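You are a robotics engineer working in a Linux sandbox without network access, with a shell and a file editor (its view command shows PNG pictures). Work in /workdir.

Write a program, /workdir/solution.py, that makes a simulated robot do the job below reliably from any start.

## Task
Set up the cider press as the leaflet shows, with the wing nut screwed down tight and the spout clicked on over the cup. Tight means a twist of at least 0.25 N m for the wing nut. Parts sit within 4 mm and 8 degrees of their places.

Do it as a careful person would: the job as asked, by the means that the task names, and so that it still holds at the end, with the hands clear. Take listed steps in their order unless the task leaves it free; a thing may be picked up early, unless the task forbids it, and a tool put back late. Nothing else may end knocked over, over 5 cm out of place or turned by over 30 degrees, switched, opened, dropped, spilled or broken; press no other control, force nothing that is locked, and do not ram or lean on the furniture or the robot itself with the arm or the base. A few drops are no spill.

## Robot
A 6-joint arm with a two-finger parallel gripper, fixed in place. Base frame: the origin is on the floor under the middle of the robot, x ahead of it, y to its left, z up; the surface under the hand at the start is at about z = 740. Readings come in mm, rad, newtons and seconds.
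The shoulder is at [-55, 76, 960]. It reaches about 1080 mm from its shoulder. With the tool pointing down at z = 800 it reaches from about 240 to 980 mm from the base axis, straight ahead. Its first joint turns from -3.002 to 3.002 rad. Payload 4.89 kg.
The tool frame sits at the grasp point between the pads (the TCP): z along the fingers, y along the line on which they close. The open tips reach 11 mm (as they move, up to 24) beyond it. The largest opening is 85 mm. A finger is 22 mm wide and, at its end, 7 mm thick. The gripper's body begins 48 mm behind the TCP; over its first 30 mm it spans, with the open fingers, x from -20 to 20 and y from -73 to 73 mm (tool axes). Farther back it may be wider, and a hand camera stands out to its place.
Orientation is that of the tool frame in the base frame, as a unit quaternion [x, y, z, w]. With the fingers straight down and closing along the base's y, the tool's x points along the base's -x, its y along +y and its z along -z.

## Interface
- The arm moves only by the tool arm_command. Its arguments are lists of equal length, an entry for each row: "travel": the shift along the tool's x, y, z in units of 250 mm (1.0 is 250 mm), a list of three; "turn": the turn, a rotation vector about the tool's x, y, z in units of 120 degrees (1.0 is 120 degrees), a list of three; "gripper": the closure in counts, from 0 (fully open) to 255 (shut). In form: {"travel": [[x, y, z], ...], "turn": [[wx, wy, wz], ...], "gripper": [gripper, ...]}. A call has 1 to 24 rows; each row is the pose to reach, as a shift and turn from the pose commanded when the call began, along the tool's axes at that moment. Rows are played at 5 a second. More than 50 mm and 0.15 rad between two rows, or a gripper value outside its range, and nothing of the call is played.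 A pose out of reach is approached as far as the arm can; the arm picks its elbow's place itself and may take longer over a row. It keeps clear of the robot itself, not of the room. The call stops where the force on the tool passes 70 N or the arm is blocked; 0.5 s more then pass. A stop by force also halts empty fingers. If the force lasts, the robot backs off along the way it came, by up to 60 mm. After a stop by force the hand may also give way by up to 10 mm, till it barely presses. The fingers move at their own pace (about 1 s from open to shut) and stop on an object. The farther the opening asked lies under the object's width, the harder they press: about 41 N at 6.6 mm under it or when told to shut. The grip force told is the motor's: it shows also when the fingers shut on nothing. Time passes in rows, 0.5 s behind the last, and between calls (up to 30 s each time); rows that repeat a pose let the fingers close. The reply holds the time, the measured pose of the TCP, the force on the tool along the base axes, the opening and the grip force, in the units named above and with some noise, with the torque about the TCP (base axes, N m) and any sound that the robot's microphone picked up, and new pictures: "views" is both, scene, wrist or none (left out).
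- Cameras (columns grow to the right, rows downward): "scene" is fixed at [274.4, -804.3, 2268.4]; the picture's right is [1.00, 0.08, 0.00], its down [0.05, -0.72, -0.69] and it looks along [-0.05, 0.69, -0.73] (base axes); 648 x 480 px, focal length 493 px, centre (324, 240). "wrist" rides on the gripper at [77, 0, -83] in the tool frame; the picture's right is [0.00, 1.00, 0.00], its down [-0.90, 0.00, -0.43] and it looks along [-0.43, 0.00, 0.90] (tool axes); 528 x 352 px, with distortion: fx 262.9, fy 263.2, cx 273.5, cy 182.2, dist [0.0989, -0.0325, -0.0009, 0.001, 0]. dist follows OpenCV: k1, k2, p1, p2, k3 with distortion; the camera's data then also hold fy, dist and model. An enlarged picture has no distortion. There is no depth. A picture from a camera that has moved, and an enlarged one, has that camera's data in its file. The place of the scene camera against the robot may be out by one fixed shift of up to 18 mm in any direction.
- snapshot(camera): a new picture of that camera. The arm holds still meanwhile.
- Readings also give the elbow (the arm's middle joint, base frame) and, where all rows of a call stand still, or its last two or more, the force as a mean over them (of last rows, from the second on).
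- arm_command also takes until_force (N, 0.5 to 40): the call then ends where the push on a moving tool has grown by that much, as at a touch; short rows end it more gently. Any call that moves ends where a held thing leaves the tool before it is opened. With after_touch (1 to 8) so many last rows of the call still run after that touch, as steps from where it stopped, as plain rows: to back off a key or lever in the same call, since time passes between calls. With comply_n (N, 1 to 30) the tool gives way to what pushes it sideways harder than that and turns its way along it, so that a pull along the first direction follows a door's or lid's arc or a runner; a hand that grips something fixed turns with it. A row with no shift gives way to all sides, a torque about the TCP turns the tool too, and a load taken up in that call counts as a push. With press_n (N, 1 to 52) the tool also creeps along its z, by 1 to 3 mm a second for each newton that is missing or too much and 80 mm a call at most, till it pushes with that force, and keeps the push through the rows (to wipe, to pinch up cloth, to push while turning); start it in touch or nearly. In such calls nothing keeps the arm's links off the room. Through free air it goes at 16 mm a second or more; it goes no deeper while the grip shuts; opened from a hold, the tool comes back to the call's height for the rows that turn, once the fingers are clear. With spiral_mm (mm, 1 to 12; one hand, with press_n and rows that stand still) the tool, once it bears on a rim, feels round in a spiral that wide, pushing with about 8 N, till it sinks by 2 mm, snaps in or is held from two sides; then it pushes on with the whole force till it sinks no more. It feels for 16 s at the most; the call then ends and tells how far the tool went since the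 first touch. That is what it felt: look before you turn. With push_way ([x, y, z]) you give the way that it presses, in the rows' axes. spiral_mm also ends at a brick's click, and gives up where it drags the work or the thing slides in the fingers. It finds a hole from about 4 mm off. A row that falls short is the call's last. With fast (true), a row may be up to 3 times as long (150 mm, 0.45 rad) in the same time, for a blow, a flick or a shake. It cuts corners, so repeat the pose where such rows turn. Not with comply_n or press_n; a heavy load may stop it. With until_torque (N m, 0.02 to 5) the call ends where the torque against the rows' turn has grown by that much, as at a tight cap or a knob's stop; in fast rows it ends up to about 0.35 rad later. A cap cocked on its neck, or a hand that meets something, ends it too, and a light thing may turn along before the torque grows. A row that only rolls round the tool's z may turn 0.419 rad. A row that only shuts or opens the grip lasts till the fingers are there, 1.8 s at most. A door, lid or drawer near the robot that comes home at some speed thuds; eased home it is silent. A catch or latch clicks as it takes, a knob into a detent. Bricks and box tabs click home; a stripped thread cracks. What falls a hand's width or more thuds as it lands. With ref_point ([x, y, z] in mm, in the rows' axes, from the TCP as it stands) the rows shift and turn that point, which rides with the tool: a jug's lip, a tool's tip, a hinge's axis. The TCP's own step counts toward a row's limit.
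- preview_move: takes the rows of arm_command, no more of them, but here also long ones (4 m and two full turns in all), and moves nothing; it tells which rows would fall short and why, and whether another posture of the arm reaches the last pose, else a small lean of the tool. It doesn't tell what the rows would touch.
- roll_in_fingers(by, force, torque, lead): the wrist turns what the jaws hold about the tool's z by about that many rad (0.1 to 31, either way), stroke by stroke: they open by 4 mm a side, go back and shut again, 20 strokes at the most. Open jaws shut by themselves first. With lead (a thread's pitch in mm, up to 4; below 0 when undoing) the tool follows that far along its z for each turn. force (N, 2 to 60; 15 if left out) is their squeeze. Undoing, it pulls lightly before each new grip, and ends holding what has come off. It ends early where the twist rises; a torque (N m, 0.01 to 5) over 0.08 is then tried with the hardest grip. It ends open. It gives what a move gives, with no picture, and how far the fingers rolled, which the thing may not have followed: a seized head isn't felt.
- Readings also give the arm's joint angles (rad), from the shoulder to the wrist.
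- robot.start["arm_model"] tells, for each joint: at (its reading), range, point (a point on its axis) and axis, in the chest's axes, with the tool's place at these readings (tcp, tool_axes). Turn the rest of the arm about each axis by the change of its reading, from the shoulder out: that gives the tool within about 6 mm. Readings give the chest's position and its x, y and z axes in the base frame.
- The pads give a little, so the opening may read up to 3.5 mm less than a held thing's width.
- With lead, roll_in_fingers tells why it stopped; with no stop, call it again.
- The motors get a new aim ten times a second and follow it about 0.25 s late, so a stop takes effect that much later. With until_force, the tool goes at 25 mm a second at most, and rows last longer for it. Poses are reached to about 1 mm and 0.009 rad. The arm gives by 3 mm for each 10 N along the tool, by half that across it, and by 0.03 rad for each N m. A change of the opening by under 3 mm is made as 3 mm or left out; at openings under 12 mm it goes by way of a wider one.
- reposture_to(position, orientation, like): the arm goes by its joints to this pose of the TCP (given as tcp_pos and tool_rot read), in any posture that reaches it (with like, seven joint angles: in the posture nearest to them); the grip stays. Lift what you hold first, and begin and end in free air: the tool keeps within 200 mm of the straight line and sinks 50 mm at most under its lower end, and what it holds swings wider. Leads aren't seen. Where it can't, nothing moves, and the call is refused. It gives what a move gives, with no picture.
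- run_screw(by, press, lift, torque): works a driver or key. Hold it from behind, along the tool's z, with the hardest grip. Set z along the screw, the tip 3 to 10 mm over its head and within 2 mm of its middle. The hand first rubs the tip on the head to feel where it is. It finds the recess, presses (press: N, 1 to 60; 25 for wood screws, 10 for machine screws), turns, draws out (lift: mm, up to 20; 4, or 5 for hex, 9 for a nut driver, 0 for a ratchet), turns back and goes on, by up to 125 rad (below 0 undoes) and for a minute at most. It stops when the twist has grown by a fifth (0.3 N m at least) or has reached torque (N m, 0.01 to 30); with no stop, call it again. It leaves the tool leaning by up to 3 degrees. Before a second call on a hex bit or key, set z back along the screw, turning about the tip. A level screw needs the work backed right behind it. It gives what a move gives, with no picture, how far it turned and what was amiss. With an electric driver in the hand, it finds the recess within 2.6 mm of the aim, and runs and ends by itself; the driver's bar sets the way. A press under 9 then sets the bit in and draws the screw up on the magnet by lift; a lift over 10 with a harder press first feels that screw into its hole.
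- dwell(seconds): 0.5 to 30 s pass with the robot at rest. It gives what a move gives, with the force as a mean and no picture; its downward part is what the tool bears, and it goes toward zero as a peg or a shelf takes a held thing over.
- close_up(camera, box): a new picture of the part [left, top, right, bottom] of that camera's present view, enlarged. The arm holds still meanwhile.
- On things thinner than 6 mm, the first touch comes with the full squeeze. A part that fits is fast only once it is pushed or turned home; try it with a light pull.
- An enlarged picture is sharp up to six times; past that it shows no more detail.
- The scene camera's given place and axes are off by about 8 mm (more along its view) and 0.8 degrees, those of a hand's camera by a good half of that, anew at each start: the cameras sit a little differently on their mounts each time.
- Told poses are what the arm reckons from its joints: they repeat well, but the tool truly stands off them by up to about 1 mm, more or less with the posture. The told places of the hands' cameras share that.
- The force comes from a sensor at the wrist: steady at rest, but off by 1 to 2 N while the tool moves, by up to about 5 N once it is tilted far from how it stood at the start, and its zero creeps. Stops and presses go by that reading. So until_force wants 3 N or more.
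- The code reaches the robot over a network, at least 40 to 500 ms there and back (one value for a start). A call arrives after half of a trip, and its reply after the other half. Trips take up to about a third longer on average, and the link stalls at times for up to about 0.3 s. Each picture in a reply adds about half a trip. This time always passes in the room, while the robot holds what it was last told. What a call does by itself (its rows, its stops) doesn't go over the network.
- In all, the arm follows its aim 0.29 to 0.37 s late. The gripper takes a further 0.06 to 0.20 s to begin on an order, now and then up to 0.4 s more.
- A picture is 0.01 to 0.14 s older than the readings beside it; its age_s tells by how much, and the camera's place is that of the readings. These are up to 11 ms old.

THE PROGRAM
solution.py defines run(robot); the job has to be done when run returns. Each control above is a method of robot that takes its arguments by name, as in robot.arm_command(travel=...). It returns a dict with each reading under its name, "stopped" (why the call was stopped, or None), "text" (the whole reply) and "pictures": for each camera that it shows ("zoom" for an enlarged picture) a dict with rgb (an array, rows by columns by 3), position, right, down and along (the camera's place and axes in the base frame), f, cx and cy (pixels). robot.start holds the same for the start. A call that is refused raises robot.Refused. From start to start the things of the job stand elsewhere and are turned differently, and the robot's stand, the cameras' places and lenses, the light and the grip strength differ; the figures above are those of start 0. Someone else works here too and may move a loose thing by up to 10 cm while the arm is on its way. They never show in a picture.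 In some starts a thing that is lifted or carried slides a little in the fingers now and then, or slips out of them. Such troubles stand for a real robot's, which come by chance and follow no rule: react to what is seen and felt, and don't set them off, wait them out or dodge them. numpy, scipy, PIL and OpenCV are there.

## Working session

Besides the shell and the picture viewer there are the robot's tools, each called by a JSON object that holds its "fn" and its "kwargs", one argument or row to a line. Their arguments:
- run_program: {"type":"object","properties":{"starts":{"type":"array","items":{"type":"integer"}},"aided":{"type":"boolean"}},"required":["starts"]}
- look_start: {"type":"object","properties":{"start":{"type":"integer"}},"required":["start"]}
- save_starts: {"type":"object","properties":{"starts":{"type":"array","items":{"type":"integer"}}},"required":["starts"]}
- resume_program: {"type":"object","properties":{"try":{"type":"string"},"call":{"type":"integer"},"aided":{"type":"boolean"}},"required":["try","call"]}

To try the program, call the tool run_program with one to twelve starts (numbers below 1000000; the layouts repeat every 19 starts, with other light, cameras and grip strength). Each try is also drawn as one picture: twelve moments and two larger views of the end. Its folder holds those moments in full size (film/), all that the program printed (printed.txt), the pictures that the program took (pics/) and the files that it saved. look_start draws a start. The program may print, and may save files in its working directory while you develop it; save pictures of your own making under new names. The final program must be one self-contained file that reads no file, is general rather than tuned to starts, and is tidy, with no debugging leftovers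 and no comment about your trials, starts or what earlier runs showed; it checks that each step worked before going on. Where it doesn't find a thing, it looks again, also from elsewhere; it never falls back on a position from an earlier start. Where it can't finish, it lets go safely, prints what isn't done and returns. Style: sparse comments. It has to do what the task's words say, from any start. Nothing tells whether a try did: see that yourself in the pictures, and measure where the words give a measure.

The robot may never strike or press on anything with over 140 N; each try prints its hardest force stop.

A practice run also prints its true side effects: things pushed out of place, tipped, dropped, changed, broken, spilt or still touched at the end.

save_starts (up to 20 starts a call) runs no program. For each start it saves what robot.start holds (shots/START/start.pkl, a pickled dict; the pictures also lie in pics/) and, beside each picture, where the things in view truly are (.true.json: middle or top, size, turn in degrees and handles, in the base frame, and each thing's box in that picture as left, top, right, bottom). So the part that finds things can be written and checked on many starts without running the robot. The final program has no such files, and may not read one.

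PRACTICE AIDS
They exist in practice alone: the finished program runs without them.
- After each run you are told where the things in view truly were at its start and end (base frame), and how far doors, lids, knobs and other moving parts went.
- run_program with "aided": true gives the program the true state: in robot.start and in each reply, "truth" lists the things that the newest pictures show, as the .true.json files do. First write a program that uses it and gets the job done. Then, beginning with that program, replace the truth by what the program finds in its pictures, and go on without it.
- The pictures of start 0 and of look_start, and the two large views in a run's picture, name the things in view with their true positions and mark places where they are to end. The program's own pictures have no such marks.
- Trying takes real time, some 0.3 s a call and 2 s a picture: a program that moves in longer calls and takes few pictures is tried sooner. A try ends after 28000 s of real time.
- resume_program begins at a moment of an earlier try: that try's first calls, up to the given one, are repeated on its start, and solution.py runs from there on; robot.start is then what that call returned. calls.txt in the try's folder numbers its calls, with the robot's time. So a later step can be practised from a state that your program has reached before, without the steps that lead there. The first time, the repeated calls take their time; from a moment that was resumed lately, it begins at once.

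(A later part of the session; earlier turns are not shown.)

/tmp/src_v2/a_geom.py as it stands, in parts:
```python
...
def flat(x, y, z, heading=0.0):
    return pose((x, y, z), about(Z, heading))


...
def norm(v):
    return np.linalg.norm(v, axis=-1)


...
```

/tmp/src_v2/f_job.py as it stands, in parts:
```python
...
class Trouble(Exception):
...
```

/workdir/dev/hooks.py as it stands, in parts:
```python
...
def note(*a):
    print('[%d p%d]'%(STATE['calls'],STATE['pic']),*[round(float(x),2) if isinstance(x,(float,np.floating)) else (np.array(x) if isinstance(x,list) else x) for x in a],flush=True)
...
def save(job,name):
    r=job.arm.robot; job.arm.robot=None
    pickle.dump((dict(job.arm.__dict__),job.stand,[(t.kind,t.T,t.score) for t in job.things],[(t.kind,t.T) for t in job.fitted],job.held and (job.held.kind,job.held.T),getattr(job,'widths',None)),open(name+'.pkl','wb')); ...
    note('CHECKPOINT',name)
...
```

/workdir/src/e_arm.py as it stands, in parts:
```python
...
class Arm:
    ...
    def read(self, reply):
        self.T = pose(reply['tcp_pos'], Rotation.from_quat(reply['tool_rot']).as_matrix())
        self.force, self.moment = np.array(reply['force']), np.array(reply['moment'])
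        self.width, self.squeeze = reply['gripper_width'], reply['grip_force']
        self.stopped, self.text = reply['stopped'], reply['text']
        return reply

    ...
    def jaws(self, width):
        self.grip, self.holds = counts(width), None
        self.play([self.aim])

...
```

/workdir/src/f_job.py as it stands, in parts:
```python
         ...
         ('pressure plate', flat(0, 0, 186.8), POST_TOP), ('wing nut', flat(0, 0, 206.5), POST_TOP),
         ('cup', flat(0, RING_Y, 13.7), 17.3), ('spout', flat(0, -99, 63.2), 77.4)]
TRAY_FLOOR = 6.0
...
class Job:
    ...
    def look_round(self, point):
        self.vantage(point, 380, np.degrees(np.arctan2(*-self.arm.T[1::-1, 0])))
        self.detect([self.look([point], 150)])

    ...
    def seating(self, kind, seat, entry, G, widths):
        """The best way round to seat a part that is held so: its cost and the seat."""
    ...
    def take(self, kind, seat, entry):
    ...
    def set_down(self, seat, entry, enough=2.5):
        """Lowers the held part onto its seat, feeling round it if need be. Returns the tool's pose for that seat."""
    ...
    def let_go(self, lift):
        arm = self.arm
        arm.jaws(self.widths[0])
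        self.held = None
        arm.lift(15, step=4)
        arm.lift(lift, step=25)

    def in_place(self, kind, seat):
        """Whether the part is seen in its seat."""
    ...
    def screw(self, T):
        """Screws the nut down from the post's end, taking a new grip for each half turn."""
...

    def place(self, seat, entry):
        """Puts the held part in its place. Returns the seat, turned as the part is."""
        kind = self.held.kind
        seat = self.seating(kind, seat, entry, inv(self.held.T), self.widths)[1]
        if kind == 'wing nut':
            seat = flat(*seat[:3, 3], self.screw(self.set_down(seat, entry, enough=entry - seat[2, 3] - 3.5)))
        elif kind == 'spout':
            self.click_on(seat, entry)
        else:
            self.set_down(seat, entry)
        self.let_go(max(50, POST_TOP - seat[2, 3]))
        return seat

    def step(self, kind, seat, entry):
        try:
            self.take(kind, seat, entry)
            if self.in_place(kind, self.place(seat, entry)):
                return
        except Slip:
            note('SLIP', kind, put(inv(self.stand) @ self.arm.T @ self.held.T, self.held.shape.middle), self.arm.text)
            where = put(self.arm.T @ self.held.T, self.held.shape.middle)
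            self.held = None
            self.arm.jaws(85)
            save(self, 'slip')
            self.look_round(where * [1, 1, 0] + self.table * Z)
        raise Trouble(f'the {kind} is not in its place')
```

{"fn": "run_program", "kwargs": {
  "starts": [0,2,3]
}}

```text
start 0: the program ran to its end; ended at 954 s after 448 calls; force stops 0; side effects: none; picture: runs/017_start0/film.png
truly, at the start (base frame, mm): cider press stand middle [614.0, 317.0, 852.0], turned -45.0 degrees; drain plate middle [421.0, 414.0, 756.0], turned -45.0 degrees; apple pulp basket middle [412.0, 582.0, 783.0], turned -45.0 degrees; half board middle [818.0, 228.0, 760.0], turned -45.0 degrees; half board middle [914.0, 132.0, 760.0], turned -45.0 degrees; press block middle [690.0, 163.0, 757.0], turned 45.0 degrees; press block middle [724.0, 129.0, 757.0], turned 45.0 degrees; press block middle [746.0, 50.0, 757.0], turned -24.0 degrees; press block middle [815.0, 141.0, 757.0], turned 147.0 degrees; pressure plate middle [872.0, 45.0, 756.0], turned -45.0 degrees; cider cup middle [552.0, 511.0, 766.0], turned 120.0 degrees; wing nut middle [822.0, -89.0, 754.0], turned -3.0 degrees; juice spout middle [270.0, 487.0, 758.0], turned 22.0 degrees; painted tray middle [412.0, 504.0, 747.0], turned -45.0 degrees; coffee jug middle [337.0, 973.0, 975.0], turned 45.0 degrees
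truly, at the end (base frame, mm): cider press stand middle [614.0, 317.0, 852.0], turned -45.0 degrees; drain plate middle [638.0, 340.0, 818.0], turned -45.0 degrees; apple pulp basket middle [638.0, 341.0, 849.0], turned -45.0 degrees; half board middle [660.0, 362.0, 885.0], turned -45.0 degrees; half board middle [617.0, 319.0, 885.0], turned 135.0 degrees; press block middle [656.0, 324.0, 902.0], turned 45.0 degrees; press block middle [622.0, 358.0, 902.0], turned 45.0 degrees; press block middle [655.0, 358.0, 916.0], turned 135.0 degrees; press block middle [622.0, 323.0, 916.0], turned 135.0 degrees; pressure plate middle [639.0, 341.0, 937.0], turned 45.0 degrees; cider cup middle [551.0, 254.0, 774.0], turned 74.0 degrees; wing nut middle [638.0, 341.0, 961.0], turned 0.0 degrees; juice spout middle [568.0, 271.0, 816.0], turned -45.0 degrees; painted tray middle [412.0, 504.0, 747.0], turned -45.0 degrees; painted tray middle [801.0, 115.0, 747.0], turned -45.0 degrees
 -1.9  5.3] [ 0.05 -0.28  0.37] 73.6 False
[379 p74] twist 28.0 0.38 [-0.57 -0.09  0.27] [ 0.7 -1.1  1.4] [ 0.25 -0.3   0.41] 73.6 False
[380 p74] twist 32.0 0.49 [-0.57 -0.09  0.19] [-7.  -2.   4.1] [-0.03  0.3   0.53] 73.6 False
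[383 p75] nut [-0.05  0.07 -0.12] 0.12 0.88
[388 p76] seated wing nut [-0.24  0.15 -0.11] [ 0.2   0.01 -0.21] 0.85 0.55
[388 p76] CHECKPOINT s10
[389 p76] plan cup -0.2
[391 p77] refit cup 0.71 0.75 0.69 1.43 [-0.03  0.88  0.25]
[391 p77] plan cup -0.2
[393 p78] refit cup 0.85 0.86 0.14 0.05 [-0.15  0.   -0.36]
[393 p78] refit cup 0.76 0.76 0.13 0.07 [ 0.02 -0.    0.03]
[398 p78] gripped 54.0 37.4 [-0.1 -0.5  1.2] [0.17 0.54 0.44]
[399 p78] lifted 54.0 38.1 [ 0.2 -0.3 -1. ] [0.03 0.01 0.01]
[401 p79] held [0.42 0.15 0.19] [ 0.03  0.19 -0.19] [0.75 0.76 0.75]
[402 p80] stand [ 0.32  0.69 -0.53] 0.09 0.63
[402 p80] off [ 1.04  0.58 -0.49] [ 0.22 -0.25 -0.03]
[404 p80] lower 6.6 [-0.36  0.28  6.59] [-0.1 -0.7  0.7] False
[405 p80] lower 3 [-0.06  0.58  2.39] [ 0.  -0.3  0.5] False
[406 p80] lower -3 [0.04 0.68 1.39] [0.2 0.  1.1] True
[411 p81] seated cup [0.   0.57 1.81] [ 0.13 -0.26 -0.  ] 0.72 0.6
[411 p81] CHECKPOINT s11
[412 p81] plan spout -0.09
[414 p82] refit spout 0.61 0.68 2.34 0.29 [ 2.58  0.83 -0.04]
[414 p82] plan spout -0.2
[416 p83] refit spout 0.78 0.82 1.66 -0.47 [-0.04  0.14  0.03]
[416 p83] refit spout 0.69 0.71 1.63 -0.05 [ 0.04 -0.05  0.14]
[421 p83] gripped 28.0 41.3 [ 0.4 -0.1  0.5] [-0.12  0.35 -0.12]
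[422 p83] lifted 28.0 40.8 [ 0.4 -0.6  0.1] [0.07 0.04 0.01]
[424 p84] held [0.08 0.38 0.64] [-0.83 -1.44  0.4 ] [0.81 0.81 0.81]
[425 p85] stand [ 0.72  0.13 -0.28] -0.22 0.51
[425 p85] off [0.64 0.03 0.77] [-1.62  0.46  0.14]
[427 p85] lower 17.2 [-0.16  0.13 16.82] [-0.3 -0.1  0.3] False
[428 p85] lower 6.2 [-0.36  0.03  6.42] [-0.3 -0.7  0.6] False
[429 p85] lower 4 [-0.26  0.03  4.32] [0.2 0.1 0.5] False
[430 p85] lower -3 [-0.26 -0.07  0.52] [-0.2 -0.2  0.9] True
[432 p85] back [0.1 0.3 0.3]
[433 p85] back [ 0.2  0.1 -0.1]
[434 p85] back [-0.3  0.2  0. ]
[435 p85] back [-0.9 -2.3  0.1]
[436 p85] back [-3.2 -3.5  0.6]
[438 p85] push [-0.26 -0.15 -0.18] [-3.6 -1.1  2.4] False
[439 p85] push [-0.36 -0.25 -0.28] [-1.9 -0.6  4.3] False
[440 p85] push [-0.36 -0.25 -0.28] [-2.1 -0.9  6.6] False
[441 p85] push [-0.36 -0.35 -0.28] [-2.7 -0.9  8.8] False
[442 p85] push [-0.86 -0.85 -0.28] [-4.1 -2.2 11. ] True
[448 p86] seated spout [-0.51 -0.66  1.77] [ 1.3  -1.57 -0.16] 0.75 0.48
[448 p86] CHECKPOINT s12
ALL DONE

start 2: the program ran to its end; ended at 152 s after 60 calls; force stops 0; side effects: none; picture: runs/017_start2/film.png
truly, at the start (base frame, mm): cider press stand middle [649.0, 352.0, 852.0], turned -45.0 degrees; drain plate middle [456.0, 449.0, 756.0], turned -45.0 degrees; apple pulp basket middle [447.0, 617.0, 783.0], turned -45.0 degrees; half board middle [853.0, 264.0, 760.0], turned -45.0 degrees; half board middle [949.0, 167.0, 760.0], turned -45.0 degrees; press block middle [725.0, 198.0, 757.0], turned 45.0 degrees; press block middle [759.0, 164.0, 757.0], turned 45.0 degrees; press block middle [968.0, 38.0, 751.0], turned 33.0 degrees; press block middle [835.0, 115.0, 757.0], turned 56.0 degrees; pressure plate middle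 [907.0, 80.0, 756.0], turned -45.0 degrees; cider cup middle [564.0, 529.0, 766.0], turned -45.0 degrees; wing nut middle [815.0, -56.0, 756.0], turned -160.0 degrees; juice spout middle [370.0, 553.0, 758.0], turned 132.0 degrees
truly, at the end (base frame, mm): cider press stand middle [649.0, 352.0, 852.0], turned -45.0 degrees; drain plate middle [674.0, 376.0, 818.0], turned -75.0 degrees; apple pulp basket middle [445.0, 620.0, 783.0], turned -46.0 degrees; half board middle [853.0, 264.0, 760.0], turned -45.0 degrees; half board middle [949.0, 167.0, 760.0], turned -45.0 degrees; press block middle [725.0, 198.0, 757.0], turned 45.0 degrees; press block middle [759.0, 164.0, 757.0], turned 45.0 degrees; press block middle [968.0, 38.0, 751.0], turned 33.0 degrees; press block middle [835.0, 115.0, 757.0], turned 56.0 degrees; pressure plate middle [907.0, 80.0, 756.0], turned -45.0 degrees; cider cup middle [564.0, 529.0, 766.0], turned -45.0 degrees; wing nut middle [815.0, -56.0, 756.0], turned -160.0 degrees; juice spout middle [370.0, 553.0, 758.0], turned 132.0 degrees; painted tray middle [448.0, 540.0, 747.0], turned -45.0 degrees; coffee jug middle [372.0, 1009.0, 975.0], turned 45.0 degrees; blue t-shirt middle [673.0, 909.0, 773.0], its own corners (two of the hem, then the upper outer ends) [[629.0, 862.0, 741.0], [670.0, 897.0, 741.0], [768.0, 865.0, 741.0], [584.0, 923.0, 741.0]], the middle of its top edge [729.0, 948.0, 742.0], 18% lying open
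4  20.14] 0.57
[21 p10] found half board [343.13  47.07  20.18] 0.57
[21 p10] found pressure plate [375.44 -44.61  15.7 ] 0.66
[21 p10] found cup [-184.92   31.35   26.39] 0.65
[21 p10] found block [448.54 -31.53  11.3 ] 0.74
[21 p10] found block [299.2  -70.74  17.5 ] 0.69
[21 p10] found block [162.36 -89.4   17.15] 0.61
[21 p10] found block [210.45 -90.18  17.32] 0.57
[21 p10] found wing nut [ 406.27 -208.01   14.48] 0.61
[21 p10] found spout [-339.47  -87.28   18.17] 0.62
[21 p10] CHECKPOINT s0
[22 p10] plan drain plate -0.1
[24 p11] refit cup 0.71 0.72 0.84 0.39 [ 0.66  0.72 -0.39]
[24 p11] refit spout 0.55 0.58 1.95 0.44 [-1.24  1.09 -0.07]
[24 p11] refit drain plate 0.67 0.68 0.57 0.19 [-0.41 -0.35 -0.88]
[24 p11] plan drain plate -0.17
[26 p12] refit drain plate 0.67 0.68 0.31 0.03 [-0.02  0.25 -0.14]
[26 p12] refit drain plate 0.66 0.67 0.3 0.12 [ 0.02 -0.09  0.05]
[31 p12] gripped 22.1 37.9 [ 0.9 -0.1  1.6] [ 0.46 -0.61 -0.09]
[32 p12] lifted 22.1 37.9 [ 0.9 -0.2 -2.5] [ 0.03  0.11 -0.03]
[34 p13] held [-0.27  0.24 -0.11] [-0.09  0.12 -0.01] [0.71 0.71 0.71]
[35 p14] stand [0.38 0.11 0.09] 0.11 0.47
[35 p14] off [ 0.31 -0.23 -0.48] [-0.13  0.07 -0.1 ]
[37 p14] lower 159.4 [  0.17   0.05 159.55] [0.1 0.2 0.1] False
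[38 p14] lower 148.4 [ -0.03   0.35 148.25] [0.9 0.9 0.6] False
[40 p14] lower 4 [0.07 0.05 3.85] [-0.2  1.   0.8] False
[41 p14] lower -3 [ 0.27 -0.25  1.45] [0.6 0.7 1.7] True
[46 p15] seated drain plate [ 0.54 -0.5   0.24] [ 0.38 -0.51 -0.  ] 0.75 0.44
[46 p15] CHECKPOINT s1
[47 p15] plan basket 0.87
[49 p16] refit basket 0.61 0.61 0.27 -0.6 [ 0.02 -0.16 -0.8 ]
[49 p16] plan basket 0.87
[51 p17] refit basket 0.54 0.53 0.12 -0.11 [-0.47  0.4   0.37]
[51 p17] refit basket 0.5 0.5 0.27 -0.11 [ 0.07 -0.41  0.  ]
[56 p17] gripped 15.1 37.6 [-0.7  1.   0. ] [-0.14  0.25  0.17]
[57 p17] SLIP basket [-330.08   11.63   84.07] clock: 144.1
tcp_pos: [478.9, 574.9, 872.5]
tool_rot: [-0.363, 0.875, 0.124, 0.294]
force: [0.5, -0.6, -0.9]
moment: [0.11, 0.0, -0.04]
gripper_width: 4.5
grip_force: 0.0
joint angles: [0.74, 0.579, 0.0, 1.908, 3.136, 1.539, -0.035]
elbow: [227.0, 161.9, 1316.1]
joints allow a turn about the tool's z of: [2.967, -2.967]
chest position: [0.1, -0.0, 960.0]
chest axes: [[1.0, 0.0, 0.0], [0.0, 1.0, 0.0], [0.0, 0.0, 1.0]]
stopped in row 6: the held thing left the tool; the commanded pose is now the measured one
[58 p17] CHECKPOINT slip
[60 p18] found basket [-333.07   12.42   43.62] 0.58
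TROUBLE the basket is not in its place

start 3: the program ran to its end; ended at 379 s after 232 calls; force stops 0; side effects: none; picture: runs/017_start3/film.png
truly, at the start (base frame, mm): cider press stand middle [755.0, 246.0, 852.0], turned -45.0 degrees; drain plate middle [562.0, 343.0, 756.0], turned -45.0 degrees; apple pulp basket middle [553.0, 511.0, 783.0], turned -45.0 degrees; half board middle [959.0, 158.0, 760.0], turned -45.0 degrees; half board middle [1055.0, 61.0, 760.0], turned -45.0 degrees; press block middle [832.0, 92.0, 757.0], turned 45.0 degrees; press block middle [865.0, 58.0, 757.0], turned 45.0 degrees; press block middle [899.0, 24.0, 757.0], turned 45.0 degrees; press block middle [933.0, -10.0, 757.0], turned 45.0 degrees; pressure plate middle [1013.0, -26.0, 756.0], turned -45.0 degrees; cider cup middle [670.0, 423.0, 766.0], turned -45.0 degrees; wing nut middle [899.0, -127.0, 757.0], turned -11.0 degrees; juice spout middle [435.0, 473.0, 758.0], turned 145.0 degrees; painted tray middle [554.0, 434.0, 747.0], turned -45.0 degrees
truly, at the end (base frame, mm): cider press stand middle [755.0, 246.0, 852.0], turned -45.0 degrees; drain plate middle [780.0, 270.0, 818.0], turned -62.0 degrees; apple pulp basket middle [780.0, 270.0, 849.0], turned -45.0 degrees; half board middle [801.0, 292.0, 885.0], turned -45.0 degrees; half board middle [758.0, 249.0, 885.0], turned 135.0 degrees; press block middle [764.0, 287.0, 902.0], turned 45.0 degrees; press block middle [764.0, 253.0, 916.0], turned 135.0 degrees; press block middle [798.0, 253.0, 902.0], turned 45.0 degrees; press block middle [798.0, 287.0, 916.0], turned 135.0 degrees; pressure plate middle [1013.0, -26.0, 756.0], turned -43.0 degrees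; cider cup middle [670.0, 423.0, 766.0], turned -45.0 degrees; wing nut middle [899.0, -127.0, 757.0], turned -11.0 degrees; juice spout middle [435.0, 473.0, 758.0], turned 145.0 degrees; painted tray middle [943.0, 45.0, 747.0], turned -45.0 degrees
0.19 -0.08  0.99]
[177 p44] refit block 0.64 0.65 0.56 1.72 [-0.01  0.01  0.06]
[182 p44] gripped 17.8 23.5 [0.4 0.3 0.7] [ 0.1  -0.23 -0.16]
[183 p44] lifted 17.8 24.4 [0.3 0.1 0.1] [-0.03  0.05 -0.02]
[185 p45] held [0.26 0.09 0.01] [0.05 0.27 0.14] [0.8  0.79 0.8 ]
[186 p46] stand [ 0.37 -0.28  0.47] 0.13 0.56
[186 p46] off [0.15 0.38 0.08] [-0.21  0.    0.33]
[188 p46] lower 11.0 [-0.29 -0.64 11.44] [-0.5 -0.5  0. ] False
[189 p46] lower 3 [ 0.51 -0.54  3.44] [-0.3  0.2 -0.6] False
[190 p46] lower -3 [ 0.71 -0.54  1.04] [-0.1  0.4  0.8] True
[195 p47] seated block [ 0.26 -0.27  1.04] [ 0.16 -0.02  0.54] 0.74 0.57
[195 p47] CHECKPOINT s7
[196 p47] plan block 0.61
[198 p48] refit block 0.62 0.66 0.23 2.02 [0.58 0.21 0.04]
[198 p48] plan block 0.45
[200 p49] refit block 0.74 0.79 1.02 1.82 [-0.07 -0.09  0.75]
[200 p49] refit block 0.69 0.7 0.34 1.69 [-0.16 -0.17 -0.67]
[205 p49] gripped 17.8 24.1 [0.4 0.2 1.3] [0.32 0.37 0.41]
[206 p49] lifted 17.8 23.9 [0.8 0.4 0.3] [-0.06  0.12  0.  ]
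[208 p50] held [-0.43 -0.05  0.29] [ 0.22  0.3  -0.04] [0.75 0.74 0.76]
[209 p51] stand [0.3  0.23 0.99] -0.03 0.54
[209 p51] off [0.44 0.34 0.97] [-0.25 -0.64 -0.1 ]
[211 p51] lower 11.0 [ 0.2  -0.17 10.99] [-0.1  0.6 -0.2] False
[212 p51] lower 3 [ 0.5  -0.27  2.89] [-0.2  0.1  0. ] False
[213 p51] lower -3 [ 0.6  -0.37  0.49] [0.4 0.2 0.3] True
[218 p52] seated block [ 0.14 -0.12  0.79] [ 0.36 -0.17  0.41] 0.7 0.6
[218 p52] CHECKPOINT s8
[219 p52] plan pressure plate 0.71
[221 p53] refit pressure plate 0.64 0.67 0.85 0.7 [-0.29  0.39  0.03]
[221 p53] plan pressure plate 0.6
[223 p54] refit pressure plate 0.76 0.77 0.56 0.52 [-0.11  0.1   0.18]
[223 p54] refit pressure plate 0.7 0.71 0.58 0.5 [ 0.02 -0.02 -0.  ]
[228 p54] gripped 27.6 24.0 [-0.1 -0.3  1.2] [ 0.11 -0.06 -0.05]
[229 p54] SLIP pressure plate [374.44 -43.93  51.96] clock: 374.6
tcp_pos: [1008.1, -24.6, 815.9]
tool_rot: [0.0, 0.994, 0.001, 0.109]
force: [-0.4, 0.5, 0.5]
moment: [-0.07, -0.04, -0.04]
gripper_width: 16.8
grip_force: 0.1
joint angles: [-0.178, 1.241, 0.0, 0.499, 1.955, 1.531, -0.175]
elbow: [456.9, -64.0, 1097.1]
joints allow a turn about the tool's z of: [3.142, -2.793]
chest position: [-0.1, -0.1, 960.0]
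chest axes: [[1.0, 0.0, 0.0001], [0.0, 1.0, 0.0], [-0.0001, 0.0, 1.0]]
stopped in row 5: the held thing left the tool; the commanded pose is now the measured one
[230 p54] CHECKPOINT slip
[232 p55] found pressure plate [374.76 -44.51  16.46] 0.64
TROUBLE the pressure plate is not in its place
```

```bash
cd /workdir; python3 - <<'E'
s=open('src/f_job.py').read()
a=s.index("    def place(")
s=s[:a]+'''    def place(self, seat, entry):
        kind = self.held.kind
        if kind == 'wing nut':
            return flat(*seat[:3, 3], self.screw(self.set_down(seat, entry, enough=entry - seat[2, 3] - 3.5)))
        (self.click_on if kind == 'spout' else self.set_down)(seat, entry)
        return seat

    def step(self, kind, seat, entry):
        for _ in range(8):
            try:
                self.take(kind, seat, entry)
                seat = self.seating(kind, seat, entry, inv(self.held.T), self.widths)[1]
                seat = self.place(seat, entry)
                last = self.stand @ seat
            except Slip:
                last = self.arm.T @ self.held.T
                note('SLIP', kind, put(inv(self.stand) @ last, self.held.shape.middle), self.arm.stopped)
            at_seat = norm((last - self.stand @ seat)[:2, 3]) < 30
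            self.let_go(max(50, POST_TOP - seat[2, 3]) if at_seat else 20)
            if at_seat and self.in_place(kind, seat):
                return
            save(self, 'slip%d' % STATE['calls'])
            self.arm.jaws(85)
            self.look_round(np.r_[last[:2, 3], self.table])
        raise Trouble(f'the {kind} is not in its place')
'''
s=s.replace("flat(0, RING_Y, 13.7), 17.3)","flat(0, RING_Y, 14.4), 17.3)").replace("flat(0, -99, 63.2)","flat(0, -99, 64)")
s=s.replace("arm.jaws(self.widths[0])\n        self.held = None","arm.jaws(max(arm.width, self.widths[0]))\n        self.held = None")
open('src/f_job.py','w').write(s)
E
```

```text
(no output)
```

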